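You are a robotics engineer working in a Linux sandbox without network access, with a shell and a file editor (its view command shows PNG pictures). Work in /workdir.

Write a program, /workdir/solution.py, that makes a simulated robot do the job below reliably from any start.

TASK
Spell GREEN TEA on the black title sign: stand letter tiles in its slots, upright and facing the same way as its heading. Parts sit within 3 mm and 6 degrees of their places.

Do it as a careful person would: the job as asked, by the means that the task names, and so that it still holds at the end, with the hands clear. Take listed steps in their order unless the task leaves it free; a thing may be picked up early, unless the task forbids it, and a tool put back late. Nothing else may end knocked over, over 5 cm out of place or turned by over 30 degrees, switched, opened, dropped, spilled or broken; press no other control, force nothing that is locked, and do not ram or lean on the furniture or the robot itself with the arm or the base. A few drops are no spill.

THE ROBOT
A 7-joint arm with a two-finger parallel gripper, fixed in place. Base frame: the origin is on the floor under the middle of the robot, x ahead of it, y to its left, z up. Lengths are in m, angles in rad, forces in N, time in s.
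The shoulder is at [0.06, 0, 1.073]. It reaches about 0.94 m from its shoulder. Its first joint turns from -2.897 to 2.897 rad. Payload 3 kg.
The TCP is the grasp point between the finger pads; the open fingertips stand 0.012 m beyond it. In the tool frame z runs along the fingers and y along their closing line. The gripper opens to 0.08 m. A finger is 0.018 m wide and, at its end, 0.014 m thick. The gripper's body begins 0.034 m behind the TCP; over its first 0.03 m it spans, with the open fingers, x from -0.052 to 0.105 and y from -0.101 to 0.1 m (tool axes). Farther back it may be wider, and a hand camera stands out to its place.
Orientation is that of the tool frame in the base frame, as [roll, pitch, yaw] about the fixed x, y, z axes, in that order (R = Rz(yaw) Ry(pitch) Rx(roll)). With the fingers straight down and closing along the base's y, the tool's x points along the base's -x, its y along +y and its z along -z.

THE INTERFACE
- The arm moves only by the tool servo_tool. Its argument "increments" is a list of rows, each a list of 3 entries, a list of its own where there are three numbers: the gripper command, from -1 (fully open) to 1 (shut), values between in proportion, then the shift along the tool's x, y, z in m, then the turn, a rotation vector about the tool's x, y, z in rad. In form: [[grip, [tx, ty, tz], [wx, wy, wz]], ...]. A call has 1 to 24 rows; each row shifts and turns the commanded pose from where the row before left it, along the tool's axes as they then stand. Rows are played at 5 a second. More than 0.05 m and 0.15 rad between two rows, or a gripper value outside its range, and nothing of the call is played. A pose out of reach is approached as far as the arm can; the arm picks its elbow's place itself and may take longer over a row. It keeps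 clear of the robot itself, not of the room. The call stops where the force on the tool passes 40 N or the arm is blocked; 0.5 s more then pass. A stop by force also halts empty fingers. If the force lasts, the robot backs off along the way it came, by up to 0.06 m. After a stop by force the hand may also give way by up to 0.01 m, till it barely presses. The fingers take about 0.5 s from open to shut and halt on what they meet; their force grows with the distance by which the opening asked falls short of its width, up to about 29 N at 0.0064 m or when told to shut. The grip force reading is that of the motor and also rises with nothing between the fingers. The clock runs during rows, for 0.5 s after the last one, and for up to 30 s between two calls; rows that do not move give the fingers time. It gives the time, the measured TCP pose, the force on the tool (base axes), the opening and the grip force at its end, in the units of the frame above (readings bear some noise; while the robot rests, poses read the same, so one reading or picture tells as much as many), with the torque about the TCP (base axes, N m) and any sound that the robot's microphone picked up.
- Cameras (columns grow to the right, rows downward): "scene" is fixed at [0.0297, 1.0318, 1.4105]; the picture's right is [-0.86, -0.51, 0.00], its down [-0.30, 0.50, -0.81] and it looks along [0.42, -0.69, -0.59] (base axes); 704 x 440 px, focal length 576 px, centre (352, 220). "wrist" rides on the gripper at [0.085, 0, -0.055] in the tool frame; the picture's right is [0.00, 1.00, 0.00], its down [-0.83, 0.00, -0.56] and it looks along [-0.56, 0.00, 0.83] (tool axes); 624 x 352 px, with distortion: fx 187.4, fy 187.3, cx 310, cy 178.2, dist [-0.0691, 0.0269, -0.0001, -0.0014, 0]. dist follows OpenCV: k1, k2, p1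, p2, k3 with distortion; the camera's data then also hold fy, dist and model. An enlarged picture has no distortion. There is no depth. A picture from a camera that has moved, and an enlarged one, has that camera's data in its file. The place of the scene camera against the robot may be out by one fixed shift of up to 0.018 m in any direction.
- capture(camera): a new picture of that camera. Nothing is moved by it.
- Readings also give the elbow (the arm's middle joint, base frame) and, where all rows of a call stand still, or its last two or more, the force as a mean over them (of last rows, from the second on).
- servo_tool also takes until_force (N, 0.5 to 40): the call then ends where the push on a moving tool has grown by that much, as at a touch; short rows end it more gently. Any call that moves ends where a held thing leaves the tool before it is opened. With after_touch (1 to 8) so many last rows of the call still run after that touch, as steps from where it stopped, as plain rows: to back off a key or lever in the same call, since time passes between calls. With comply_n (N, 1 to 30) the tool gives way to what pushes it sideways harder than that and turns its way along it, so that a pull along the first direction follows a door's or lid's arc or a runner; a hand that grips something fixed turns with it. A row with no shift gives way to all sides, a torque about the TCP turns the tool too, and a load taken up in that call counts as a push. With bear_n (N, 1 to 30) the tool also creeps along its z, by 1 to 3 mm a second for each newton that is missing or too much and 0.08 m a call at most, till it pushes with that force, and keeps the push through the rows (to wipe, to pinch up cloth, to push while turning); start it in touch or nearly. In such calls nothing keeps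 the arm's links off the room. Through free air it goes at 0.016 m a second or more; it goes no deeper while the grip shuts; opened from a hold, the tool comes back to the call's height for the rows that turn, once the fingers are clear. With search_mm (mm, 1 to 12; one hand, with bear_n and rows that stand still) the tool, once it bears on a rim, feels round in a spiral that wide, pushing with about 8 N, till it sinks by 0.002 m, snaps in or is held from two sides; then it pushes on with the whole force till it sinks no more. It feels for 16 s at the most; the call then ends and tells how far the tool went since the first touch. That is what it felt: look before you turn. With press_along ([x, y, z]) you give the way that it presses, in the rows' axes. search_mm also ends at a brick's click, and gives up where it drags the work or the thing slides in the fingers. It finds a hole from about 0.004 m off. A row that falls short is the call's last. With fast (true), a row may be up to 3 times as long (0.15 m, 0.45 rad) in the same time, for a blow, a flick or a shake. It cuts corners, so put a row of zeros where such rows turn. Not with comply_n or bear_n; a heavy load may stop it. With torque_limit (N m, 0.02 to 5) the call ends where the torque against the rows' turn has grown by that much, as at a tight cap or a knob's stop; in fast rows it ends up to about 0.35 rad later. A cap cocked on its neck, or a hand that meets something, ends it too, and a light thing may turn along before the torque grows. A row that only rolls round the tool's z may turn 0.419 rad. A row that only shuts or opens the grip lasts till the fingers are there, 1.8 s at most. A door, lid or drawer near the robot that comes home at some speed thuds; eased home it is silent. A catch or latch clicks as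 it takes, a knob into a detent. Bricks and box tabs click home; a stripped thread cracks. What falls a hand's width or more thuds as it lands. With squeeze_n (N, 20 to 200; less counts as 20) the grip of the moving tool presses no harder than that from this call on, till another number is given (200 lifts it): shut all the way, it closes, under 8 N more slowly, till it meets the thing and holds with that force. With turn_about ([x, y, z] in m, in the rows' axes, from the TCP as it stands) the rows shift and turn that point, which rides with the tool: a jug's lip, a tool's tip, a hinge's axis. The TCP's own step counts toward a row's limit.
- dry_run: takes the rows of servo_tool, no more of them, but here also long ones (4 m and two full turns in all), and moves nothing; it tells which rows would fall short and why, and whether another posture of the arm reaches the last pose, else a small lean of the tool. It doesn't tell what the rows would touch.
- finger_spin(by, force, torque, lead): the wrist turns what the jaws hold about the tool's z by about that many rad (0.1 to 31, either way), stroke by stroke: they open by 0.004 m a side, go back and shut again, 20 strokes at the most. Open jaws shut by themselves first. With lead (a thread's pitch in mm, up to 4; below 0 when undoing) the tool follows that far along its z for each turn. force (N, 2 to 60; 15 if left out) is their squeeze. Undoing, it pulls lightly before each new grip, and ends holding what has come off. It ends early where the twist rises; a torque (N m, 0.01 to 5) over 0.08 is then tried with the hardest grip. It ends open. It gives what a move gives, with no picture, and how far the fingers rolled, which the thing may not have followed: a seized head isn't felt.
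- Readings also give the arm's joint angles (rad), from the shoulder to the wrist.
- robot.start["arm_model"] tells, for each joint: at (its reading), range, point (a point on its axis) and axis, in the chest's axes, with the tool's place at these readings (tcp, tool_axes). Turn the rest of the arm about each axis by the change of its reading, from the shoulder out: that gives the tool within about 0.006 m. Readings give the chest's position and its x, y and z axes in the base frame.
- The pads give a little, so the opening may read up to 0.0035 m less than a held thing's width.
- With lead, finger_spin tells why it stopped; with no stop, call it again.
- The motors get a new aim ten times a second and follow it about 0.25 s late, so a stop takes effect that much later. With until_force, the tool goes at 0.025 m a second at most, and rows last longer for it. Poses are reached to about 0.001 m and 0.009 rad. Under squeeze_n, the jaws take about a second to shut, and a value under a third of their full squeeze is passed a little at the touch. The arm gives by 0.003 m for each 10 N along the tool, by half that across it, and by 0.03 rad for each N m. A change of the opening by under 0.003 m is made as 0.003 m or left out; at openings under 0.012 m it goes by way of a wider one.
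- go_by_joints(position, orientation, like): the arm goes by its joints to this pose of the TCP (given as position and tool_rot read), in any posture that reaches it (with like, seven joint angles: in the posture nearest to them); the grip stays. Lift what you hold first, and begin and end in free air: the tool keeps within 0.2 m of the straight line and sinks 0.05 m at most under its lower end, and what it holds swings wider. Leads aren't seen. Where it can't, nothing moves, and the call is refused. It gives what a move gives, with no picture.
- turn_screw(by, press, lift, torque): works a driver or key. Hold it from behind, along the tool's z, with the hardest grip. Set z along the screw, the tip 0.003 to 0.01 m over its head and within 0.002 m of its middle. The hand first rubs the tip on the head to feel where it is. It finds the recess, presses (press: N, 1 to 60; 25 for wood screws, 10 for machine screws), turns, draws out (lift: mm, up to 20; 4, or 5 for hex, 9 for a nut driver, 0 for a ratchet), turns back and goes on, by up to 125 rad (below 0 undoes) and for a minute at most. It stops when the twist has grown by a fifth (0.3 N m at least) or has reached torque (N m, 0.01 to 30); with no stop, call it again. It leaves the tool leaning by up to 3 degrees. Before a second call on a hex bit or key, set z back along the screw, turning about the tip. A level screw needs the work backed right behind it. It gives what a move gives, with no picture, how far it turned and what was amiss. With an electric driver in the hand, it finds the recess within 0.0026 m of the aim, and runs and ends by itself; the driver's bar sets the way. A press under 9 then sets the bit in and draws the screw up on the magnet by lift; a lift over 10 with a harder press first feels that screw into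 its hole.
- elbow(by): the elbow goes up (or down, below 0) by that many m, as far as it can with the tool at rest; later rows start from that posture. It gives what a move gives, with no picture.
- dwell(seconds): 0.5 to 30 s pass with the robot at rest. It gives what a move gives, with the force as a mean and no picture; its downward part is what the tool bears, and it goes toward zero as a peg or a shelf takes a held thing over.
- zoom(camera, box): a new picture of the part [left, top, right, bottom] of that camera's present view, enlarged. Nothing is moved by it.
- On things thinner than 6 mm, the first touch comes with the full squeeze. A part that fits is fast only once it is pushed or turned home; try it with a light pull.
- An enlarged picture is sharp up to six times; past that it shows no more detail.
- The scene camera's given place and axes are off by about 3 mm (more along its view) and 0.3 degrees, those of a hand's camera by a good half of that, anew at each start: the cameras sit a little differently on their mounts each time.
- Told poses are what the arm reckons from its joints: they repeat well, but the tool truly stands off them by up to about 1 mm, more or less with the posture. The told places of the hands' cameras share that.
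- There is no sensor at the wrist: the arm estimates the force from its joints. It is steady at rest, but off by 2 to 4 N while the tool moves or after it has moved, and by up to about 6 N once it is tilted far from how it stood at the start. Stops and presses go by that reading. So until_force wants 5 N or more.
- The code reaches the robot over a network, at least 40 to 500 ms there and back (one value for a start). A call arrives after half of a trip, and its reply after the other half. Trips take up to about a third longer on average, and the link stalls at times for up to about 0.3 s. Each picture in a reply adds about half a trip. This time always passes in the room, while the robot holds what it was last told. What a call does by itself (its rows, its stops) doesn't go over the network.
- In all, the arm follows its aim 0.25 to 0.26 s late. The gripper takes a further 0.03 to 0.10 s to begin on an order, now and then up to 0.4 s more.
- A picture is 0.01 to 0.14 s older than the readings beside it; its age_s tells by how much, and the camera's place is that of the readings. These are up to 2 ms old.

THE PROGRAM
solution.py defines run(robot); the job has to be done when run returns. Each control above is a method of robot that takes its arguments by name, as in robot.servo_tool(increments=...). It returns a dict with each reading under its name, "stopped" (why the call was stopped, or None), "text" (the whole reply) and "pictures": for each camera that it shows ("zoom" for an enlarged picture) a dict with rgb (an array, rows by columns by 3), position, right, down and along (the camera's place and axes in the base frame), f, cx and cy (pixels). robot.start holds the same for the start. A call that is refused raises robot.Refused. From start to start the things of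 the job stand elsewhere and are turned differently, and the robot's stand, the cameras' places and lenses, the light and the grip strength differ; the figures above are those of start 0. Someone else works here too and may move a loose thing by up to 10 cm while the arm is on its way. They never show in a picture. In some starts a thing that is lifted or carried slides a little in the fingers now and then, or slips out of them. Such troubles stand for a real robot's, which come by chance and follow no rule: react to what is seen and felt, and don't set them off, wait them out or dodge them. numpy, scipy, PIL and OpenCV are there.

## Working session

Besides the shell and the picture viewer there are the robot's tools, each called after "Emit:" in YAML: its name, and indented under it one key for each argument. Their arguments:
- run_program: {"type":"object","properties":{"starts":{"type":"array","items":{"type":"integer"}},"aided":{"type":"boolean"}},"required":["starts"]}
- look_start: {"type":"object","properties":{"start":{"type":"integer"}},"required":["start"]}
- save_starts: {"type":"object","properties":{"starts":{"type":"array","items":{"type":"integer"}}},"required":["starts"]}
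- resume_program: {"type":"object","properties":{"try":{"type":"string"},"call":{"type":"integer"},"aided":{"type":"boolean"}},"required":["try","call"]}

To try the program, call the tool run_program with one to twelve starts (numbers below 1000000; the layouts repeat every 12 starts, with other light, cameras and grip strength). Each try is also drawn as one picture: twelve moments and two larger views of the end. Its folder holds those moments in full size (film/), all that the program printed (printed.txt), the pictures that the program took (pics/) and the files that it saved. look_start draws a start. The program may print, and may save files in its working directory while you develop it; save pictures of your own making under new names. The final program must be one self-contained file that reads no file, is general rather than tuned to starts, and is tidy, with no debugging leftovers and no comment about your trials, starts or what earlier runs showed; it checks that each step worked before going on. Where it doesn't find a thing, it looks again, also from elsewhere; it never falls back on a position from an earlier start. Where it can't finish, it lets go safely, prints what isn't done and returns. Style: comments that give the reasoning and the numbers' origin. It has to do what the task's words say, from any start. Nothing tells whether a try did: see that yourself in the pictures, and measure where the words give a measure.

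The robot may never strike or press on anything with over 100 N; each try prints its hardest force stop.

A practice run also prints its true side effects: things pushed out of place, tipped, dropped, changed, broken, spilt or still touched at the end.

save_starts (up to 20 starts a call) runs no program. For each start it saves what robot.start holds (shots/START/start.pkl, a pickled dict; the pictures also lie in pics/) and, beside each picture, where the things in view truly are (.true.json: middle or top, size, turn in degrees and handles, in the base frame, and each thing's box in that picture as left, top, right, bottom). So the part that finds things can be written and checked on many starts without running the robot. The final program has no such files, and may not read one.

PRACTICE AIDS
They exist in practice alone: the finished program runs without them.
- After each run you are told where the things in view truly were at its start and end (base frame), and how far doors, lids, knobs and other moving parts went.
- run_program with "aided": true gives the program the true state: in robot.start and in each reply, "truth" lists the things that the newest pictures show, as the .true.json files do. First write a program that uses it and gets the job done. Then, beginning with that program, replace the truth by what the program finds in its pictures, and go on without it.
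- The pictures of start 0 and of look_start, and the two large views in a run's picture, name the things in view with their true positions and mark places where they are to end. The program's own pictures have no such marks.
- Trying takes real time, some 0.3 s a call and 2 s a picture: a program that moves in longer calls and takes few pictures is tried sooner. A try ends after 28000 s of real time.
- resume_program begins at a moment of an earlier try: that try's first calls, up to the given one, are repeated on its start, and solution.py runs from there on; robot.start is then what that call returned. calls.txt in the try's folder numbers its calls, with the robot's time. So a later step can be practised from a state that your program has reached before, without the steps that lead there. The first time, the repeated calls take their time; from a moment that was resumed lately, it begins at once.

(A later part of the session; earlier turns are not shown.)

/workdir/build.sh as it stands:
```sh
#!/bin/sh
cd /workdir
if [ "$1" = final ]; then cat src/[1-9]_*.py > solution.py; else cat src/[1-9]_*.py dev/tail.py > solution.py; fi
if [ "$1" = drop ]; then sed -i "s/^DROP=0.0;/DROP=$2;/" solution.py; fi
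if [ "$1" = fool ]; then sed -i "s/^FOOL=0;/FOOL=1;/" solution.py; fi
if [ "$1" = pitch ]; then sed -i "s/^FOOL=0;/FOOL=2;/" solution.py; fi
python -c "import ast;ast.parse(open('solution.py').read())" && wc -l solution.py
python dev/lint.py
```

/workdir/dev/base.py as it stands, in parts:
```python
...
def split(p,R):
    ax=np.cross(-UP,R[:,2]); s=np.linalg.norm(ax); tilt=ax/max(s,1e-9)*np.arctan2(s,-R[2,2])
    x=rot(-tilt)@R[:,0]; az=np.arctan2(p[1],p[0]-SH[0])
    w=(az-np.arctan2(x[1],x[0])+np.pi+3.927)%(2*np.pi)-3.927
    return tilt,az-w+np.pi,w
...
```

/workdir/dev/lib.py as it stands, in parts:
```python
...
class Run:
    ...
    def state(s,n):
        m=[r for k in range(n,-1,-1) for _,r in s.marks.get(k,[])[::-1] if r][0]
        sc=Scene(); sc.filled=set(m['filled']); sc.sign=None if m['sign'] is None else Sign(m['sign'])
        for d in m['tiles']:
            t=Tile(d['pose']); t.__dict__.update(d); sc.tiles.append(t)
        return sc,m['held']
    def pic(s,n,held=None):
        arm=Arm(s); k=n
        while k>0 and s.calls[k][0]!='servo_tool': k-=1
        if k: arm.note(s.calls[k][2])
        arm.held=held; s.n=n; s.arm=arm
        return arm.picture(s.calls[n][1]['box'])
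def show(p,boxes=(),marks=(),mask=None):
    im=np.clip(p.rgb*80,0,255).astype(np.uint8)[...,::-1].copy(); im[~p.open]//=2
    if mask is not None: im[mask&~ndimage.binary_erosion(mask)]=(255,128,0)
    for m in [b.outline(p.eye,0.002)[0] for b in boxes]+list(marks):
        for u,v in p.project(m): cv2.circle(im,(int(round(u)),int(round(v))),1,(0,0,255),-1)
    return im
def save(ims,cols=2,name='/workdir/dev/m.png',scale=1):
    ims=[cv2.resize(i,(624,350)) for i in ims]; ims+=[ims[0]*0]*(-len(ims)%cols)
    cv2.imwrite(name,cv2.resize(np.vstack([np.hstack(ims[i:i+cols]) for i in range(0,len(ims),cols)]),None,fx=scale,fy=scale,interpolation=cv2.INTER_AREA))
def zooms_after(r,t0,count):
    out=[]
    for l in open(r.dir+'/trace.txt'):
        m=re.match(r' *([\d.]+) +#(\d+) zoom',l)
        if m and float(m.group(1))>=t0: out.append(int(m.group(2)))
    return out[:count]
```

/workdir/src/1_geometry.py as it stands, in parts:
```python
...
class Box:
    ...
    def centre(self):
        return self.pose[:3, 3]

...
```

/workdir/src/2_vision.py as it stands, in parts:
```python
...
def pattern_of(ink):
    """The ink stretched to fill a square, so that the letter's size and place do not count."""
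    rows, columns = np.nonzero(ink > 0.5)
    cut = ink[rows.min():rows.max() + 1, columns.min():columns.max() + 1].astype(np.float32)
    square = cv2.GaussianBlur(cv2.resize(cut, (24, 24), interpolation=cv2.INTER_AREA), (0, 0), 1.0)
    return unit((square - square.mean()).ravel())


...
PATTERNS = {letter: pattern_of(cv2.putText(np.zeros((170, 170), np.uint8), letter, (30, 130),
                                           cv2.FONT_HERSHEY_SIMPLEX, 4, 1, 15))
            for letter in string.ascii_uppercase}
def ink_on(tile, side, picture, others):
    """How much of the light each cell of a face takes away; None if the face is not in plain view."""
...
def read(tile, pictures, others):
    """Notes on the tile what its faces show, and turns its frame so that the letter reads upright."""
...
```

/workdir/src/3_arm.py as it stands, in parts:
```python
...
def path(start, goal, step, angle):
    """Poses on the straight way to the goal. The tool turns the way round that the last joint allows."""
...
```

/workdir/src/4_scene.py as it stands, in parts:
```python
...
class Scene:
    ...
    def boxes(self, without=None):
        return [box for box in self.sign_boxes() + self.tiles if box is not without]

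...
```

```bash
cd /workdir && cat > /tmp/j.py <<'EOF'
import numpy as np
X=[-0.157,-0.115,-0.073,-0.031,0.011,0.073,0.115,0.157]
D={
60:("586 529 -79","586 529 -79","G 555 682 -79;R 563 641 -79;E 571 600 -79;E 580 559 -79;N 589 518 -79;T 600 457 -79;E 609 416 -79;A 618 375 -79"),
61:("576 485 98","576 486 98","G 599 331 98;R 593 373 98;E 560 600 97;E 587 414 98;N 575 496 98;T 566 558 97;E 581 456 98;A 554 641 99"),
62:("712 446 -122","713 446 -121","G 793 581 -121;R 771 545 -121;E 750 509 -121;E 728 473 -121;N 707 436 -121;T 675 383 -121;E 654 347 -121;A 633 311 -121"),
63:("554 555 77","551 556 77","G 516 404 77;R 525 444 77;E 577 668 77;E 534 485 77;N 553 568 77;T 567 628 77;E 544 526 77;A 587 710 77"),
64:("602 550 -74","602 550 -74","G 558 701 -74;R 570 661 -74;E 581 621 -74;E 593 580 -74;N 605 540 -74;T 622 481 -74;E 634 440 -74;A 646 399 -74"),
65:("521 442 44","523 441 44","G 410 332 44;R 440 361 44;E 470 391 44;E 606 520 44;N 531 448 43;T 576 491 44;E 501 419 44;A 636 549 44"),
66:("509 467 -34","509 468 -34","G 380 557 -34;R 414 532 -35;E 604 403 -34;E 449 509 -34;N 519 461 -35;T 570 426 -34;E 483 486 -34;A 639 379 -34"),
67:("504 534 -159","504 534 -160","G 652 589 -159;R 612 574 -160;E 573 560 -160;E 397 495 -160;N 494 531 -160;T 436 509 -160;E 534 546 -160;A 357 479 -160"),
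68:("636 481 -179","636 479 -179","G 793 482 -179;R 751 481 -179;E 709 481 -179;E 668 480 -179;N 625 479 -179;T 563 478 -179;E 521 476 -179;A 479 476 -179"),
69:("476 627 53","476 627 53","G 380 503 52;R 406 535 53;E 546 718 52;E 457 602 52;N 483 635 52;T 521 684 52;E 432 568 53;A 572 751 52"),
70:("532 484 -142","533 483 -143","G 659 579 -143;R 625 553 -143;E 591 528 -143;E 558 502 -142;N 524 477 -143;T 475 440 -143;E 442 414 -143;A 408 388 -142"),
71:("608 468 -88","609 468 -88","G 604 625 -89;R 605 583 -88;E 607 540 -89;E 607 499 -88;N 609 456 -88;T 611 395 -88;E 612 352 -89;A 614 310 -89")}
for s,(a,b,t) in D.items():
    a=np.array(a.split(),float); b=np.array(b.split(),float); u=np.array([np.cos(np.radians(b[2])),np.sin(np.radians(b[2]))])
    T=sorted(((np.array(v[1:3],float)-b[:2])@u,v[0],np.array(v[1:3],float),float(v[3])) for v in map(str.split,t.split(';')))
    print(s,''.join(v[1] for v in T),'worst %.1f mm'%max(np.linalg.norm(v[2]-b[:2]-1000*x*u) for x,v in zip(X,T)),'%.0f deg'%max(abs(v[3]-b[2]) for v in T),'| sign %.1f mm %.0f deg from its start'%(np.linalg.norm(a[:2]-b[:2]),abs(a[2]-b[2])))
EOF
python /tmp/j.py; head -c 600 runs/027_start63/calls.txt; echo; grep -n -i "stop\|short" runs/027_start63/calls.txt | cut -c1-200 | head -20
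```

```text
60 GREENTEA worst 2.0 mm 0 deg | sign 0.0 mm 0 deg from its start
61 GREENTEA worst 1.3 mm 1 deg | sign 1.0 mm 0 deg from its start
62 GREENTEA worst 1.3 mm 0 deg | sign 1.0 mm 1 deg from its start
63 GREENTEA worst 1.4 mm 0 deg | sign 3.2 mm 0 deg from its start
64 GREENTEA worst 1.2 mm 0 deg | sign 0.0 mm 0 deg from its start
65 GREENTEA worst 1.1 mm 1 deg | sign 2.2 mm 0 deg from its start
66 GREENTEA worst 1.7 mm 1 deg | sign 1.0 mm 0 deg from its start
67 GREENTEA worst 1.6 mm 1 deg | sign 0.0 mm 1 deg from its start
68 GREENTEA worst 1.1 mm 0 deg | sign 2.0 mm 0 deg from its start
69 GREENTEA worst 2.1 mm 1 deg | sign 0.0 mm 0 deg from its start
70 GREENTEA worst 1.6 mm 1 deg | sign 1.4 mm 1 deg from its start
71 GREENTEA worst 1.5 mm 1 deg | sign 1.0 mm 0 deg from its start
1 4.3 s servo_tool
2 5.4 s elbow
3 5.6 s zoom
4 8.0 s servo_tool
5 9.0 s elbow
6 9.3 s zoom
7 11.7 s servo_tool
8 11.9 s zoom
9 14.3 s servo_tool
10 14.6 s zoom
11 16.9 s servo_tool
12 17.1 s zoom
13 19.4 s servo_tool
14 19.7 s zoom
15 22.1 s servo_tool
16 22.4 s zoom
17 24.7 s servo_tool
18 25.0 s zoom
19 27.3 s servo_tool
20 27.6 s zoom
21 37.2 s servo_tool
22 37.5 s zoom
23 39.7 s servo_tool
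24 40.0 s zoom
25 40.5 s dry_run
26 41.5 s servo_tool
27 43.4 s servo_tool
28 46.0 s servo_tool
29 47.7 s servo_tool
30 52.5 s servo_tool
31 54.6 s servo_tool
32 55.8 s servo_tool
33 57.4 s servo_tool
3
```

View /workdir/runs/027_start62/film.png

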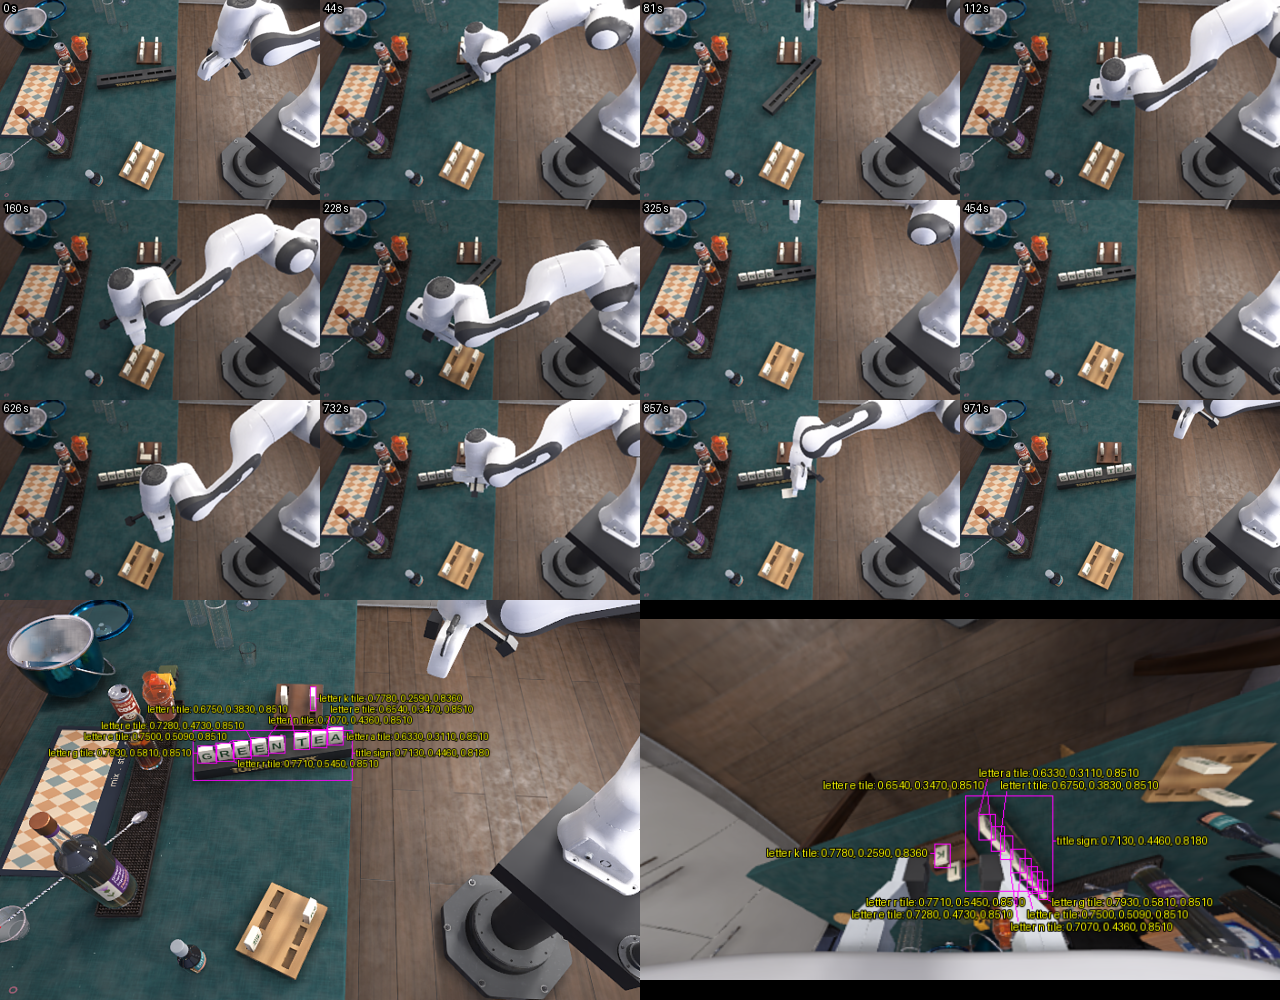

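View /workdir/runs/027_start63/film.png

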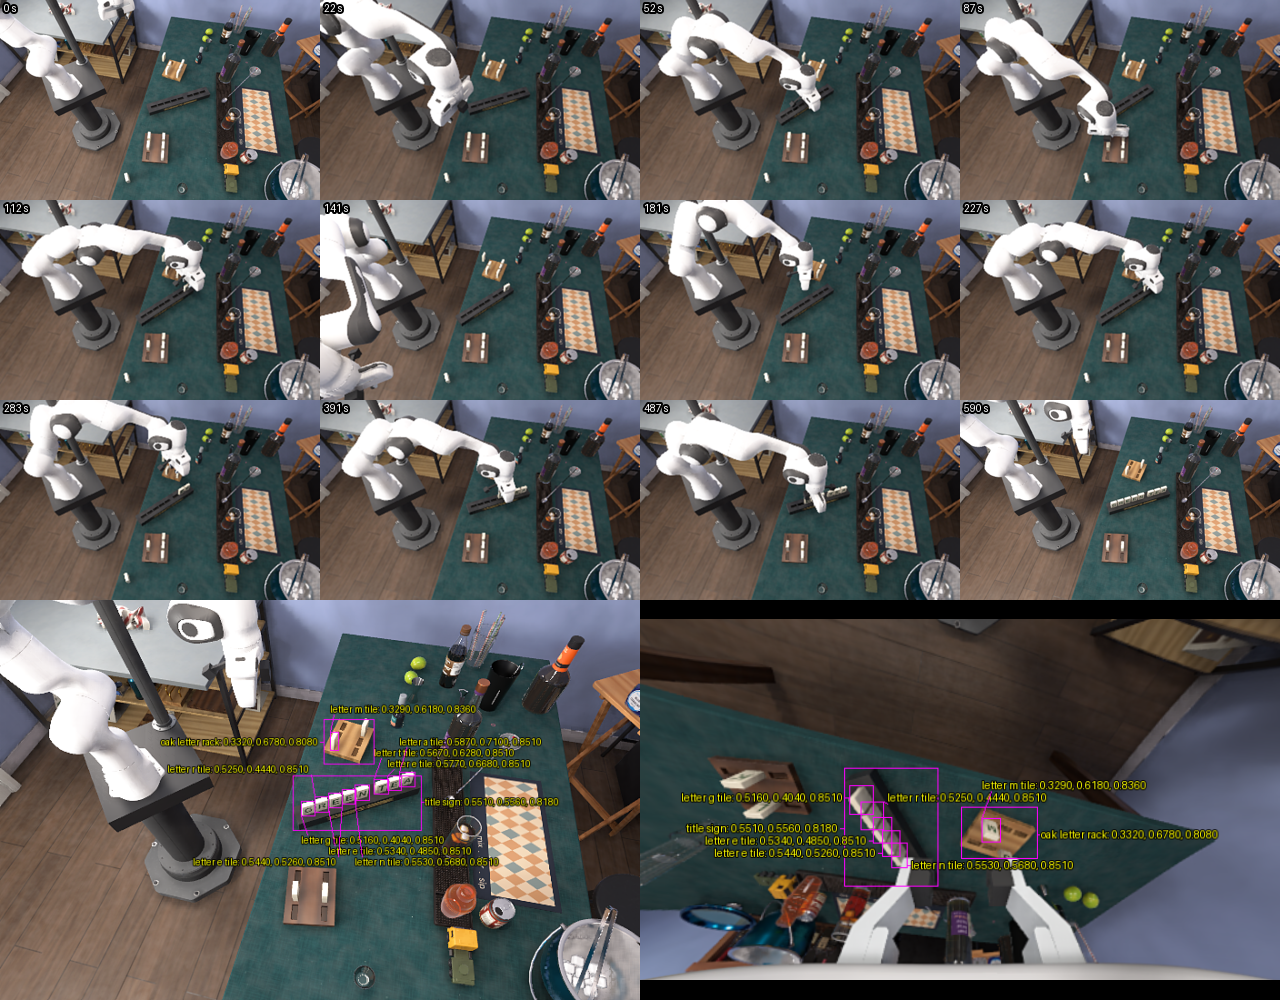

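```bash
cd /workdir && awk '$2>105 && $2<150' runs/027_start63/calls.txt | tr '\n' ';'; echo; python - <<'EOF'
import json,glob,os
for f in sorted(glob.glob('runs/027_start63/pics/*_zoom.json'))[14:28]:
    d=json.load(open(f)); print(os.path.basename(f),d.get('position'),d.get('clock'))
EOF
./build.sh
```

```text
60 106.0 s servo_tool;61 108.3 s servo_tool;62 110.0 s servo_tool;63 111.5 s servo_tool;64 116.6 s servo_tool;65 117.6 s elbow;66 118.0 s zoom;67 120.3 s servo_tool;68 120.6 s zoom;69 123.0 s servo_tool;70 123.3 s zoom;71 125.6 s servo_tool;72 125.9 s zoom;73 128.2 s servo_tool;74 128.5 s zoom;75 130.8 s servo_tool;76 131.1 s zoom;77 133.4 s servo_tool;78 133.6 s zoom;79 135.9 s servo_tool;80 136.2 s zoom;81 138.5 s servo_tool;82 138.7 s zoom;83 141.1 s servo_tool;84 141.3 s zoom;
052_zoom.json [0.734, 0.3488, 1.0211] None
054_zoom.json [0.6315, 0.2003, 1.0214] None
068_zoom.json [0.4778, 0.5493, 1.0088] None
070_zoom.json [0.4333, 0.546, 1.0087] None
071_zoom.json [0.4333, 0.546, 1.0087] None
085_zoom.json [-0.0779, 0.5872, 1.1655] None
087_zoom.json [0.0537, 0.6023, 1.1655] None
089_zoom.json [0.1849, 0.589, 1.1658] None
092_zoom.json [0.3092, 0.5476, 1.1654] None
094_zoom.json [0.4227, 0.4799, 1.1652] None
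096_zoom.json [0.5177, 0.3898, 1.1653] None
099_zoom.json [0.5917, 0.2797, 1.1653] None
101_zoom.json [0.6391, 0.1578, 1.165] None
103_zoom.json [0.6592, 0.0267, 1.1648] None
1901 solution.py
unknown attribute __name__ 1891
unknown attribute __dict__ 1836
unknown attribute _replace 1883
```

Emit:
run_program:
  starts: [63]
  aided: true

```text
start 63: the program ran to its end; ended at 573 s after 321 calls; force stops 0; side effects: none; picture: runs/028_start63/film.png
truly, at the start (base frame, m): title sign middle [0.554, 0.555, 0.818], turned 77.0 degrees; letter g tile middle [0.787, 0.291, 0.836], turned -36.0 degrees; letter r tile middle [0.363, 0.701, 0.836], turned -54.0 degrees; letter e tile middle [0.302, 0.656, 0.836], turned -54.0 degrees; letter e tile middle [0.391, 0.663, 0.836], turned -54.0 degrees; letter n tile middle [0.785, 0.094, 0.829], turned -13.0 degrees; letter t tile middle [0.204, 0.673, 0.829], turned 129.0 degrees; letter e tile middle [0.711, 0.346, 0.836], turned -36.0 degrees; letter a tile middle [0.666, 0.284, 0.836], turned -36.0 degrees; letter m tile middle [0.33, 0.618, 0.836], turned -54.0 degrees
truly, at the end (base frame, m): title sign middle [0.549, 0.553, 0.818], turned 76.0 degrees; letter g tile middle [0.511, 0.401, 0.851], turned 76.0 degrees; letter r tile middle [0.521, 0.441, 0.851], turned 76.0 degrees; letter e tile middle [0.578, 0.665, 0.851], turned 76.0 degrees; letter e tile middle [0.541, 0.523, 0.851], turned 76.0 degrees; letter n tile middle [0.552, 0.564, 0.851], turned 75.0 degrees; letter t tile middle [0.568, 0.624, 0.851], turned 76.0 degrees; letter e tile middle [0.531, 0.483, 0.851], turned 76.0 degrees; letter a tile middle [0.588, 0.706, 0.851], turned 76.0 degrees; letter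 m tile middle [0.329, 0.617, 0.836], turned -54.0 degrees; oak letter rack middle [0.331, 0.677, 0.808], turned -54.0 degrees
Looking again: no tile for the empty slots was found or can be taken.
GREEN TEA stands on the sign.
clock 573 cpu 23 calls 420
```

```bash
cd /workdir && sed -n 48,64p runs/027_start63/calls.txt | tr '\n' ';'; echo; echo; n=$(grep -n "> lower_into 7" runs/028_start63/trace.txt | head -1 | cut -d: -f1); sed -n "$((n-10)),$((n+16))p" runs/028_start63/trace.txt | sed -e 's/NOTE mean force.*//' | cut -c1-200; echo; grep -E '^ *[0-9.]+ !|< work_on False|> work_on' runs/028_start63/trace.txt | cut -c1-120 | tr '\n' ';'
```

```text
48 85.7 s servo_tool;49 86.9 s servo_tool;50 88.5 s servo_tool;51 93.6 s servo_tool;52 95.0 s elbow;53 95.2 s zoom;54 97.1 s servo_tool;55 97.4 s zoom;56 97.9 s zoom;57 100.0 s servo_tool;58 102.6 s servo_tool;59 103.9 s servo_tool;60 106.0 s servo_tool;61 108.3 s servo_tool;62 110.0 s servo_tool;63 111.5 s servo_tool;64 116.6 s servo_tool;

  93.7       #52 elbow [0.4722, 0.6329, 0.9548] F [-0.9, 0.0, -2.0] w 0.014 q [0.93, 0.79, 0.1, 1.19, -0.08, 1.17, -0.62]  NOTE out of reach, approached as far as the arm can: row 1
  93.7       #53 zoom {'camera': 'wrist', 'box': [198, 68, 309, 208]}
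  95.9       #54 5 [0.4278, 0.6301, 0.9548] F [0.4, -1.0, -1.4] w 0.014 q [0.96, 0.69, 0.11, 1.37, -0.08, 1.09, -0.56]  
  95.9       #55 zoom {'camera': 'wrist', 'box': [145, 68, 277, 208]}
  95.9    fit Sign 0.99
  95.9 < measure_sign  (0.5287 0.4788 0.8194 yaw 94.0 tilt 0.1)
  95.9 > measure_held
  95.9       #56 zoom {'camera': 'wrist', 'box': [264, 160, 352, 321]}
  95.9    fit Tile 1.00
  95.9 < measure_held True [-0.64  1.93 18.14] [0.03 0.35 0.04]
  95.9 > lower_into 7
  98.8       #57 6 [0.5192, 0.6341, 0.9329] F [-1.0, -0.3, -0.1] w 0.014 q [0.89, 0.95, 0.1, 0.96, -0.09, 1.23, -0.67]  
 101.4       #58 9 [0.5193, 0.6345, 0.8935] F [-0.7, -0.6, -0.5] w 0.014 q [0.89, 0.99, 0.1, 0.99, -0.09, 1.16, -0.67]  
 102.8       #59 3 [0.5195, 0.6352, 0.8877] F [-1.2, -0.9, -0.5] w 0.014 q [0.89, 1.0, 0.1, 0.98, -0.09, 1.16, -0.67]  
 104.9       #60 10 [0.5198, 0.6354, 0.8848] F [-0.4, -1.0, 0.2] w 0.014 q [0.89, 1.0, 0.1, 1.0, -0.09, 1.14, -0.67] stopped in row 7: the force on the tool changed by as much as was asked; the comman
 107.3       #61 8 [0.5201, 0.6355, 0.8847] F [-0.9, -2.7, 11.7] w 0.014 q [0.88, 1.01, 0.1, 0.99, -0.09, 1.14, -0.66]  
 110.9       TRUTH letter a tile [0.52, 0.635, 0.851] 94.0 1
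 110.9       #62 3 [0.519, 0.6335, 0.871] F [-1.3, -0.2, -0.2] w 0.014 q [0.89, 1.01, 0.09, 1.01, -0.11, 1.11, -0.65] stopped in row 3: it sank and bears again, or is held from two sides; the commande
 110.9 < lower_into True 
 112.1       #63 1 [0.5191, 0.6336, 0.871] F [-1.0, 0.3, -0.7] w 0.028 q [0.89, 1.01, 0.09, 1.01, -0.11, 1.11, -0.65]  
 113.6       #64 4 [0.5189, 0.6335, 0.9057] F [-0.8, -0.4, -0.6] w 0.028 q [0.89, 0.97, 0.1, 1.0, -0.11, 1.17, -0.65]  
 113.6 > check_seated 7
 115.8       #65 7 [0.4385, 0.6293, 0.9777] F [-0.5, -0.3, -0.6] w 0.028 q [0.94, 0.68, 0.13, 1.32, -0.11, 1.14, -0.56]  
 115.8       #66 zoom {'camera': 'wrist', 'box': [189, 118, 261, 196]}
 115.8 < work_on True 
 115.8 > work_on 6
 115.8 > inspect Tile[E 0.87 (0.2983 0.6573 0.8390 yaw -54.4 tilt 0.0) up [ 0. -0.  1.] rim 0.816 sc 0.98]

  64.3 > work_on 7; 115.8 > work_on 6; 165.3 > work_on 5; 249.5 > work_on 4; 308.8 > work_on 3; 349.1 > work_on 2; 355.0 > work_on 2; 401.6 > work_on 1; 408.0 > work_on 1; 415.5 > work_on 1; 422.7 > work_on 1; 430.1 > work_on 1; 435.1 > work_on 1; 435.1 < work_on False ; 435.1 > work_on 0; 480.1 > work_on 1; 480.1 < work_on False ; 509.0 > work_on 1;
```

```bash
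cd /workdir && awk '$1>400 && $1<520' runs/028_start63/trace.txt | grep -E 'inspect|work_on|take |survey' | cut -c1-150; grep -m1 -A14 "< take_stock" runs/028_start63/trace.txt | cut -c1-120; cat > solution.py <<'EOF'
def run(robot):
    print(robot.start["stopped"])
    print(robot.start["text"])
EOF
```

```text
 401.6 < work_on True 
 401.6 > work_on 1
 401.6 > inspect Tile[M 0.85 (0.3266 0.6205 0.8385 yaw -53.8 tilt 0.0) up [-0. -0.  1.] rim 0.816 sc 0.98]
 408.0 < inspect Tile[M 0.82 (0.3260 0.6179 0.8377 yaw -54.4 tilt 0.0) up [-0.  0.  1.] rim 0.816 sc 1.00] 
 408.0 < work_on True 
 408.0 > work_on 1
 408.0 > inspect Tile[G 0.90 (0.7876 0.2911 0.8321 yaw -36.7 tilt 0.0) up [ 0. -0.  1.] rim 0.816 sc 0.98]
 415.5 < inspect Tile[G 0.91 (0.7835 0.2901 0.8377 yaw -35.4 tilt 0.0) up [-0.  0.  1.] rim 0.816 sc 1.00] 
 415.5 < work_on True 
 415.5 > work_on 1
 415.5 > inspect Tile[S 0.91 (0.3324 0.7412 0.8385 yaw -53.7 tilt 0.0) up [-0. -0.  1.] rim 0.816 sc 0.99]
 422.7 < inspect Tile[S 0.91 (0.3342 0.7384 0.8380 yaw -54.1 tilt 0.0) up [ 0. -0.  1.] rim 0.816 sc 1.00] 
 422.7 < work_on True 
 422.7 > work_on 1
 422.7 > inspect Tile[K 0.96 (0.6991 0.2577 0.8400 yaw -34.6 tilt 0.0) up [-0. -0.  1.] rim 0.816 sc 0.97]
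 430.1 < inspect Tile[K 0.91 (0.7007 0.2549 0.8379 yaw -34.3 tilt 0.0) up [-0.  0.  1.] rim 0.816 sc 1.00] 
 430.1 < work_on True 
 430.1 > work_on 1
 430.1 > inspect Tile[L 0.97 (0.7454 0.3185 0.8380 yaw -33.8 tilt 0.0) up [ 0. -0.  1.] rim 0.816 sc 1.00]
 435.1 < inspect Tile[L 0.99 (0.7444 0.3170 0.8380 yaw -34.0 tilt 0.0) up [-0.  0.  1.] rim 0.816 sc 0.98] 
 435.1 < work_on True 
 435.1 > work_on 1
 435.1 < work_on False 
 435.1 > work_on 0
 435.1 > inspect Tile[G 0.91 (0.7835 0.2901 0.8377 yaw -35.4 tilt 0.0) up [-0.  0.  1.] rim 0.816 sc 1.00]
 440.4 < inspect Tile[G 0.91 (0.7832 0.2902 0.8377 yaw -35.3 tilt 0.0) up [ 0. -0.  1.] rim 0.816 sc 0.99] 
 440.4 > take Tile[G 0.91 (0.7832 0.2902 0.8377 yaw -35.3 tilt 0.0) up [ 0. -0.  1.] rim 0.816 sc 0.99] Grip[c 0.00 (0.7832 0.2902 0.8557 yaw 144.7 ti
 480.1 < work_on True 
 480.1 > work_on 1
 480.1 < work_on False 
 480.1 > survey
 509.0 > work_on 1
 509.0 > inspect Tile[R 0.88 (0.3602 0.7020 0.8363 yaw -55.1 tilt 0.0) up [ 0. -0.  1.] rim 0.816 sc 0.97]
  27.4 < take_stock  
           Tile[M 0.85 (0.3266 0.6196 0.8373 yaw -54.7 tilt 0.0) up [ 0. -0.  1.] rim 0.816 sc 1.00]
           Tile[None 0.00 (0.2012 0.6734 0.8321 yaw 129.0 tilt 0.0) up [ 0. -0.  1.] rim 0.800 sc 0.99]
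           Tile[E 0.90 (0.3879 0.6646 0.8373 yaw -53.3 tilt 0.0) up [-0. -0.  1.] rim 0.816 sc 0.99]
           Tile[E 0.87 (0.7089 0.3489 0.8378 yaw -33.8 tilt 0.0) up [-0.  0.  1.] rim 0.816 sc 0.99]
           Tile[R 0.90 (0.3596 0.7021 0.8383 yaw -54.0 tilt 0.0) up [ 0. -0.  1.] rim 0.816 sc 0.99]
           Tile[K 0.96 (0.7024 0.2593 0.8394 yaw -36.5 tilt 0.0) up [ 0. -0.  1.] rim 0.816 sc 0.99]
           Tile[A 0.82 (0.6640 0.2869 0.8403 yaw -34.7 tilt 0.0) up [-0.  0.  1.] rim 0.816 sc 0.99]
           Tile[N 0.90 (0.7826 0.0968 0.8323 yaw -13.1 tilt 0.0) up [-0. -0.  1.] rim 0.800 sc 0.98]
           Tile[E 0.87 (0.2983 0.6573 0.8390 yaw -54.4 tilt 0.0) up [ 0. -0.  1.] rim 0.816 sc 0.98]
           Tile[S 0.91 (0.3318 0.7399 0.8384 yaw -55.6 tilt 0.0) up [ 0. -0.  1.] rim 0.816 sc 0.98]
           Tile[G 0.90 (0.7848 0.2929 0.8390 yaw -35.4 tilt 0.0) up [ 0. -0.  1.] rim 0.816 sc 0.97]
           Tile[L 0.97 (0.7469 0.3210 0.8388 yaw -35.2 tilt 0.0) up [0. 0. 1.] rim 0.816 sc 0.95]
  27.4 > slide_sign [47] [5 6 7]
  27.4 > measure_sign (0.5512 0.5579 0.9529 yaw -102.9 tilt 0.1) -0.0000
```

Emit:
resume_program:
  try: "027_start63"
  call: 63

```text
start 63: the program ran to its end; ended at 112 s after 0 calls; force stops 0; side effects: none; picture: runs/029_start63/film.png
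truly, at the start (base frame, m): title sign middle [0.554, 0.555, 0.818], turned 77.0 degrees; letter g tile middle [0.787, 0.291, 0.836], turned -36.0 degrees; letter r tile middle [0.363, 0.701, 0.836], turned -54.0 degrees; letter e tile middle [0.302, 0.656, 0.836], turned -54.0 degrees; letter e tile middle [0.391, 0.663, 0.836], turned -54.0 degrees; letter n tile middle [0.785, 0.094, 0.829], turned -13.0 degrees; letter t tile middle [0.204, 0.673, 0.829], turned 129.0 degrees; letter e tile middle [0.711, 0.346, 0.836], turned -36.0 degrees; letter a tile middle [0.666, 0.284, 0.836], turned -36.0 degrees; letter m tile middle [0.33, 0.618, 0.836], turned -54.0 degrees
truly, at the end (base frame, m): title sign middle [0.532, 0.478, 0.818], turned 94.0 degrees; letter g tile middle [0.787, 0.29, 0.836], turned -36.0 degrees; letter r tile middle [0.363, 0.701, 0.836], turned -54.0 degrees; letter e tile middle [0.302, 0.656, 0.836], turned -54.0 degrees; letter e tile middle [0.391, 0.663, 0.836], turned -54.0 degrees; letter n tile middle [0.785, 0.094, 0.829], turned -13.0 degrees; letter t tile middle [0.204, 0.673, 0.829], turned 129.0 degrees; letter e tile middle [0.711, 0.346, 0.836], turned -36.0 degrees; letter a tile middle [0.52, 0.635, 0.851], turned 94.0 degrees; letter m tile middle [0.33, 0.618, 0.836], turned -54.0 degrees; oak letter rack middle [0.332, 0.678, 0.808], turned -54.0 degrees; letter s tile middle [0.335, 0.739, 0.836], turned -54.0 degrees; rubber bar mat middle [0.759, 0.743, 0.807], turned -41.0 degrees; green liqueur bottle middle [0.576, 0.91, 0.967], turned -57.0 degrees; bitters bottle middle [0.354, 0.869, 0.865], turned -35.0 degrees; ice cube middle [0.819, 0.695, 0.917], turned -46.0 degrees
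None
clock: 111.5
position: [0.5191, 0.6352, 0.9003]
tool_rot: [-3.14, 0.003, -1.499]
force: [-0.4, -0.6, -1.0]
wrist_torque: [0.03, -0.13, 0.0]
grip_width: 0.028
gripper_force: 0.0
joint angles: [0.862, 0.99, 0.15, 0.983, -0.136, 1.175, -0.646]
elbow: [0.2521, 0.2421, 1.179]
joints allow a turn about the tool's z of: [2.967, -3.142]
chest position: [0.0001, 0.0001, 1.073]
chest axes: [[1.0, 0.0, 0.0], [0.0, 1.0, 0.0], [0.0, 0.0, 1.0]]
```

```bash
cd /workdir && ./build.sh final && md5sum solution.py
```

```text
1782 solution.py
269ecfc91e1a74820a8252f5d7f059f9  solution.py
```

```bash
cd /workdir && cat > solution.py <<'EOF'
def run(robot):
    print(robot.start["stopped"], robot.start["position"], robot.start["force"], robot.start["grip_width"])
EOF
awk '$1>165 && $1<400' runs/028_start63/trace.txt | grep -E '> take_stock|Tile\[R|> inspect|< inspect' | cut -c1-130
```

```text
 165.3 > inspect Tile[None 0.00 (0.2012 0.6734 0.8321 yaw 129.0 tilt 0.0) up [ 0. -0.  1.] rim 0.800 sc 0.99]
 171.3 < inspect Tile[T 0.99 (0.2016 0.6724 0.8311 yaw 128.6 tilt 0.0) up [ 0. -0.  1.] rim 0.800 sc 1.00] 
 215.7 > take_stock [Pic Pic Pic] [0.25081685 0.25696788] [0.85081685 0.85696788]
 249.5 > inspect Tile[N 0.90 (0.7826 0.0968 0.8323 yaw -13.1 tilt 0.0) up [-0. -0.  1.] rim 0.800 sc 0.98]
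 257.8 < inspect Tile[N 0.92 (0.7839 0.0967 0.8307 yaw -12.8 tilt 0.0) up [ 0. -0.  1.] rim 0.800 sc 1.00] 
 308.8 > inspect Tile[E 0.81 (0.3879 0.6650 0.8379 yaw -55.3 tilt 0.0) up [-0. -0.  1.] rim 0.816 sc 1.00]
 315.1 < inspect Tile[E 0.93 (0.3874 0.6625 0.8377 yaw -54.1 tilt 0.0) up [-0.  0.  1.] rim 0.816 sc 1.00] 
 349.1 > inspect Tile[P 0.74 (0.3602 0.7035 0.8385 yaw -53.5 tilt 0.0) up [-0. -0.  1.] rim 0.816 sc 0.98]
 355.0 < inspect Tile[P 0.74 (0.3618 0.7002 0.8382 yaw -54.3 tilt 0.0) up [ 0. -0.  1.] rim 0.816 sc 1.00] 
 355.0 > inspect Tile[L 0.76 (0.7053 0.3463 0.8379 yaw -35.3 tilt 0.0) up [ 0. -0.  1.] rim 0.816 sc 0.99]
 362.0 < inspect Tile[E 0.92 (0.7053 0.3441 0.8381 yaw -35.6 tilt 0.0) up [-0.  0.  1.] rim 0.816 sc 0.97] 
```

Emit:
resume_program:
  try: "027_start63"
  call: 61

```text
start 63: the program ran to its end; ended at 108 s after 0 calls; force stops 0; side effects: tile a1 is still touched; picture: runs/030_start63/film.png
truly, at the start (base frame, m): title sign middle [0.554, 0.555, 0.818], turned 77.0 degrees; letter g tile middle [0.787, 0.291, 0.836], turned -36.0 degrees; letter r tile middle [0.363, 0.701, 0.836], turned -54.0 degrees; letter e tile middle [0.302, 0.656, 0.836], turned -54.0 degrees; letter e tile middle [0.391, 0.663, 0.836], turned -54.0 degrees; letter n tile middle [0.785, 0.094, 0.829], turned -13.0 degrees; letter t tile middle [0.204, 0.673, 0.829], turned 129.0 degrees; letter e tile middle [0.711, 0.346, 0.836], turned -36.0 degrees; letter a tile middle [0.666, 0.284, 0.836], turned -36.0 degrees; letter m tile middle [0.33, 0.618, 0.836], turned -54.0 degrees
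truly, at the end (base frame, m): title sign middle [0.532, 0.478, 0.818], turned 94.0 degrees; letter g tile middle [0.787, 0.29, 0.836], turned -36.0 degrees; letter r tile middle [0.363, 0.701, 0.836], turned -54.0 degrees; letter e tile middle [0.302, 0.656, 0.836], turned -54.0 degrees; letter e tile middle [0.391, 0.663, 0.836], turned -54.0 degrees; letter n tile middle [0.785, 0.094, 0.829], turned -13.0 degrees; letter t tile middle [0.204, 0.673, 0.829], turned 129.0 degrees; letter e tile middle [0.711, 0.346, 0.836], turned -36.0 degrees; letter a tile middle [0.52, 0.635, 0.851], turned 94.0 degrees; letter m tile middle [0.33, 0.618, 0.836], turned -54.0 degrees; oak letter rack middle [0.332, 0.678, 0.808], turned -54.0 degrees; letter s tile middle [0.335, 0.739, 0.836], turned -54.0 degrees; rubber bar mat middle [0.759, 0.743, 0.807], turned -41.0 degrees; green liqueur bottle middle [0.576, 0.91, 0.967], turned -57.0 degrees; bitters bottle middle [0.354, 0.869, 0.865], turned -35.0 degrees; bottle cap middle [0.354, 0.869, 0.916], turned -35.0 degrees
None [0.5197, 0.6339, 0.873] [-2.4, -8.4, 11.1] 0.014
```

Emit:
resume_program:
  try: "027_start63"
  call: 62

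```text
start 63: the program ran to its end; ended at 110 s after 0 calls; force stops 0; side effects: none; picture: runs/031_start63/film.png
truly, at the start (base frame, m): title sign middle [0.554, 0.555, 0.818], turned 77.0 degrees; letter g tile middle [0.787, 0.291, 0.836], turned -36.0 degrees; letter r tile middle [0.363, 0.701, 0.836], turned -54.0 degrees; letter e tile middle [0.302, 0.656, 0.836], turned -54.0 degrees; letter e tile middle [0.391, 0.663, 0.836], turned -54.0 degrees; letter n tile middle [0.785, 0.094, 0.829], turned -13.0 degrees; letter t tile middle [0.204, 0.673, 0.829], turned 129.0 degrees; letter e tile middle [0.711, 0.346, 0.836], turned -36.0 degrees; letter a tile middle [0.666, 0.284, 0.836], turned -36.0 degrees; letter m tile middle [0.33, 0.618, 0.836], turned -54.0 degrees
truly, at the end (base frame, m): title sign middle [0.532, 0.478, 0.818], turned 94.0 degrees; letter g tile middle [0.787, 0.29, 0.836], turned -36.0 degrees; letter r tile middle [0.363, 0.701, 0.836], turned -54.0 degrees; letter e tile middle [0.302, 0.656, 0.836], turned -54.0 degrees; letter e tile middle [0.391, 0.663, 0.836], turned -54.0 degrees; letter n tile middle [0.785, 0.094, 0.829], turned -13.0 degrees; letter t tile middle [0.204, 0.673, 0.829], turned 129.0 degrees; letter e tile middle [0.711, 0.346, 0.836], turned -36.0 degrees; letter a tile middle [0.52, 0.635, 0.851], turned 94.0 degrees; letter m tile middle [0.33, 0.618, 0.836], turned -54.0 degrees; oak letter rack middle [0.332, 0.678, 0.808], turned -54.0 degrees; letter s tile middle [0.335, 0.739, 0.836], turned -54.0 degrees; rubber bar mat middle [0.759, 0.743, 0.807], turned -41.0 degrees; green liqueur bottle middle [0.576, 0.91, 0.967], turned -57.0 degrees; bitters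 bottle middle [0.354, 0.869, 0.865], turned -35.0 degrees; bottle cap middle [0.354, 0.869, 0.916], turned -35.0 degrees
None [0.5201, 0.6347, 0.8729] [0.1, -0.8, -0.4] 0.028
```

```bash
cd /workdir && ./build.sh final && md5sum solution.py
```

```text
1782 solution.py
269ecfc91e1a74820a8252f5d7f059f9  solution.py
```

```bash
cd /workdir && cat > dev/u.py <<'EOF'
exec(open('/workdir/dev/lib.py').read())
r=Run('028_start63'); ns=zooms_after(r,349.2,2); sc,held=r.state(ns[0]-1); P=[r.pic(n,None) for n in ns]
sc2,_=r.state(ns[1]+1)
t=min(sc2.tiles,key=lambda t:np.linalg.norm(t.centre[:2]-(0.36,0.70)))
ims=[show(p,[t]) for p in P]
for p in P:
    for side in (-1,1):
        ink=ink_on(t,side,p,sc2.boxes(t))
        print(side,None if ink is None else np.percentile(ink,96))
        if ink is not None:
            s=np.percentile(ink,96); ink=np.minimum(ink/s,1); im=np.zeros((350,624,3),np.uint8); im[:315,:189]=cv2.resize((255*ink).astype(np.uint8),None,fx=3,fy=3)[...,None]; ims.append(im)
            parts = ndimage.label(ink > 0.5)[0]; strokes = parts == np.bincount(parts[parts > 0]).argmax()
            im[:315,200:389]=cv2.resize((255*strokes).astype(np.uint8),None,fx=3,fy=3)[...,None]
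            pat=pattern_of(ink*ndimage.binary_dilation(strokes,iterations=3)); print(sorted(((round(float(v@pat),2),k) for k,v in PATTERNS.items()),reverse=True)[:4])
save(ims)
EOF
python dev/u.py
```

```text
-1 None
1 0.048697516
[(0.51, 'T'), (0.38, 'Y'), (0.26, 'X'), (0.25, 'Z')]
-1 None
1 None
```

View /workdir/dev/m.png

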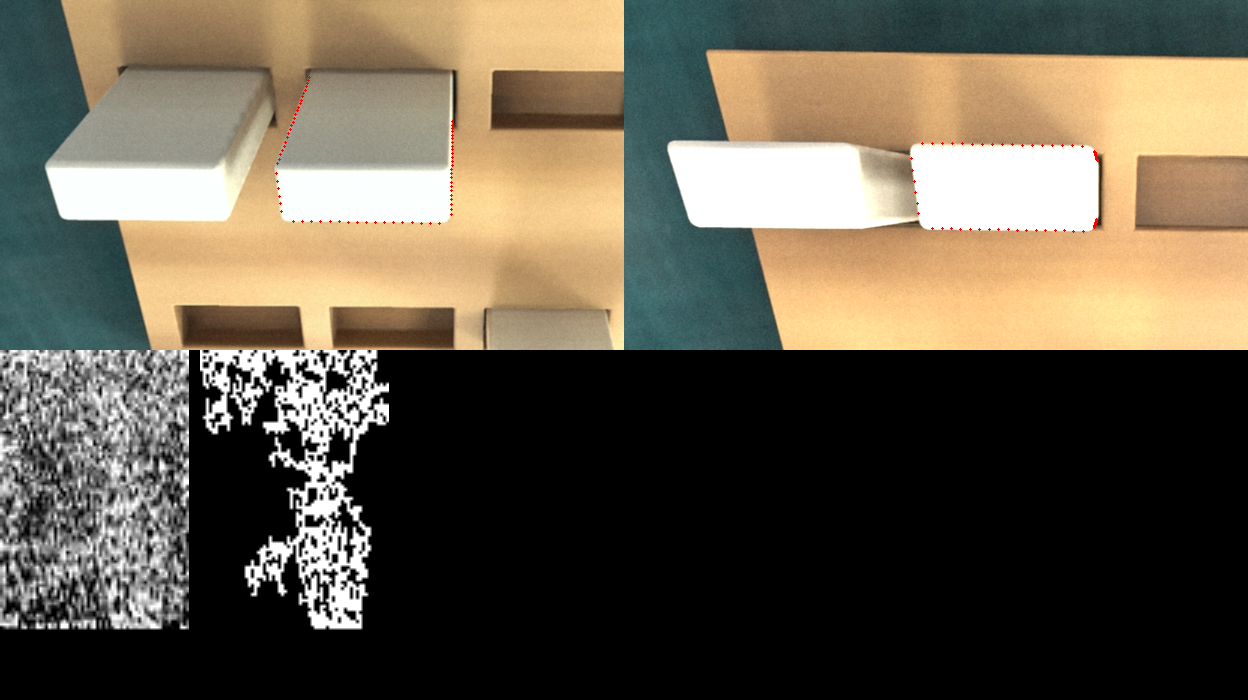

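```bash
cd /workdir && cat > /tmp/s.py <<'EOF'
import re,glob,collections,numpy as np
C=collections.defaultdict(set)
for f in glob.glob('runs/02[0-8]_*/trace.txt'):
    for m in re.finditer(r'Tile\[([A-Z]) ([\d.]+) \((\S+) (\S+)',open(f).read()):
        C[m.group(1)].add((float(m.group(2)),f,m.group(3)[:4],m.group(4)[:4]))
for k,v in sorted(C.items()):
    x=np.array([a[0] for a in v]); print(k,len(x),'min %.2f p5 %.2f median %.2f max %.2f'%(x.min(),np.percentile(x,5),np.median(x),x.max()),'under 0.8:',(x<=0.8).sum())
EOF
python /tmp/s.py
```

```text
A 120 min 0.82 p5 0.84 median 0.91 max 0.94 under 0.8: 0
C 1 min 0.72 p5 0.72 median 0.72 max 0.72 under 0.8: 1
E 312 min 0.77 p5 0.84 median 0.92 max 0.94 under 0.8: 6
F 36 min 0.75 p5 0.76 median 0.88 max 0.90 under 0.8: 5
G 106 min 0.86 p5 0.88 median 0.91 max 0.94 under 0.8: 0
K 89 min 0.77 p5 0.90 median 0.95 max 0.97 under 0.8: 1
L 97 min 0.72 p5 0.88 median 0.96 max 0.99 under 0.8: 3
M 105 min 0.79 p5 0.81 median 0.84 max 0.90 under 0.8: 4
N 104 min 0.90 p5 0.91 median 0.93 max 0.96 under 0.8: 0
P 1 min 0.74 p5 0.74 median 0.74 max 0.74 under 0.8: 1
R 137 min 0.74 p5 0.82 median 0.92 max 0.96 under 0.8: 5
S 101 min 0.79 p5 0.84 median 0.93 max 0.97 under 0.8: 1
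T 97 min 0.79 p5 0.90 median 0.98 max 0.99 under 0.8: 3
```

```bash
cd /workdir && for f in runs/02[0-8]_*/trace.txt; do grep -A4 -E "> inspect Tile\[F" $f | grep -E "[<>] inspect" | sed -E 's/.*([<>]) inspect Tile\[(\S+ \S+).*/\1\2/' | tr '\n' ' '; done; echo; for f in runs/02[0-8]_*/trace.txt; do n=$(grep -c "Tile\[F" $f); [ $n -gt 0 ] && echo "$f $(grep -o 'Tile\[F [0-9.]* ([0-9.]* [0-9.]*' $f | cut -c8-30 | sort -u | head -3 | tr '\n' ';')"; done | cut -c6-130; grep -h -o '"letter [a-z] tile"' shots/*/pics/*.true.json 2>/dev/null | sort | uniq -c | tr '\n' ' '
```

```text
>F 0.88 >F 0.86 >F 0.87 >F 0.88 >F 0.86 >F 0.87 >F 0.75 >F 0.88 
020_start38/trace.txt 0.88 (0.7619 0.3359;
020_start46/trace.txt 0.86 (0.7826 0.1585;
020_start47/trace.txt 0.89 (0.7810 0.1864;
021_start51/trace.txt 0.85 (0.7072 0.3462;0.85 (0.7106 0.3487;
021_start53/trace.txt 0.81 (0.4278 0.4689;
021_start58/trace.txt 0.87 (0.4094 0.5362;0.87 (0.4095 0.5374;0.88 (0.7807 0.1621;
022_start11/trace.txt 0.80 (0.7835 0.1886;0.88 (0.7823 0.1890;0.89 (0.7830 0.1891;
022_start5/trace.txt 0.86 (0.4304 0.4685;0.88 (0.4309 0.4703;0.90 (0.4307 0.4699;
023_start11/trace.txt 0.87 (0.7823 0.1891;0.87 (0.7825 0.1893;0.88 (0.7822 0.1891;
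023_start9/trace.txt 0.87 (0.7499 0.3488;
024_start11/trace.txt 0.75 (0.7830 0.1889;0.87 (0.7813 0.1898;0.87 (0.7820 0.1890;
024_start4/trace.txt 0.85 (0.2276 0.6606;0.89 (0.7189 0.2946;0.89 (0.7195 0.2940;
024_start9/trace.txt 0.76 (0.2679 0.6944;0.83 (0.7500 0.3488;
025_start11/trace.txt 0.80 (0.7827 0.1889;0.88 (0.7824 0.1894;0.89 (0.7829 0.1892;
025_start9/trace.txt 0.82 (0.7500 0.3489;
026_start3/trace.txt 0.76 (0.3614 0.7025;
026_start9/trace.txt 0.85 (0.7498 0.3487;
     48 "letter a tile"     144 "letter e tile"      48 "letter g tile"      16 "letter k tile"       8 "letter l tile"      30 "letter m tile"      48 "letter n tile"      48 "letter r tile"      22 "letter s tile"      48 "letter t tile" 
```

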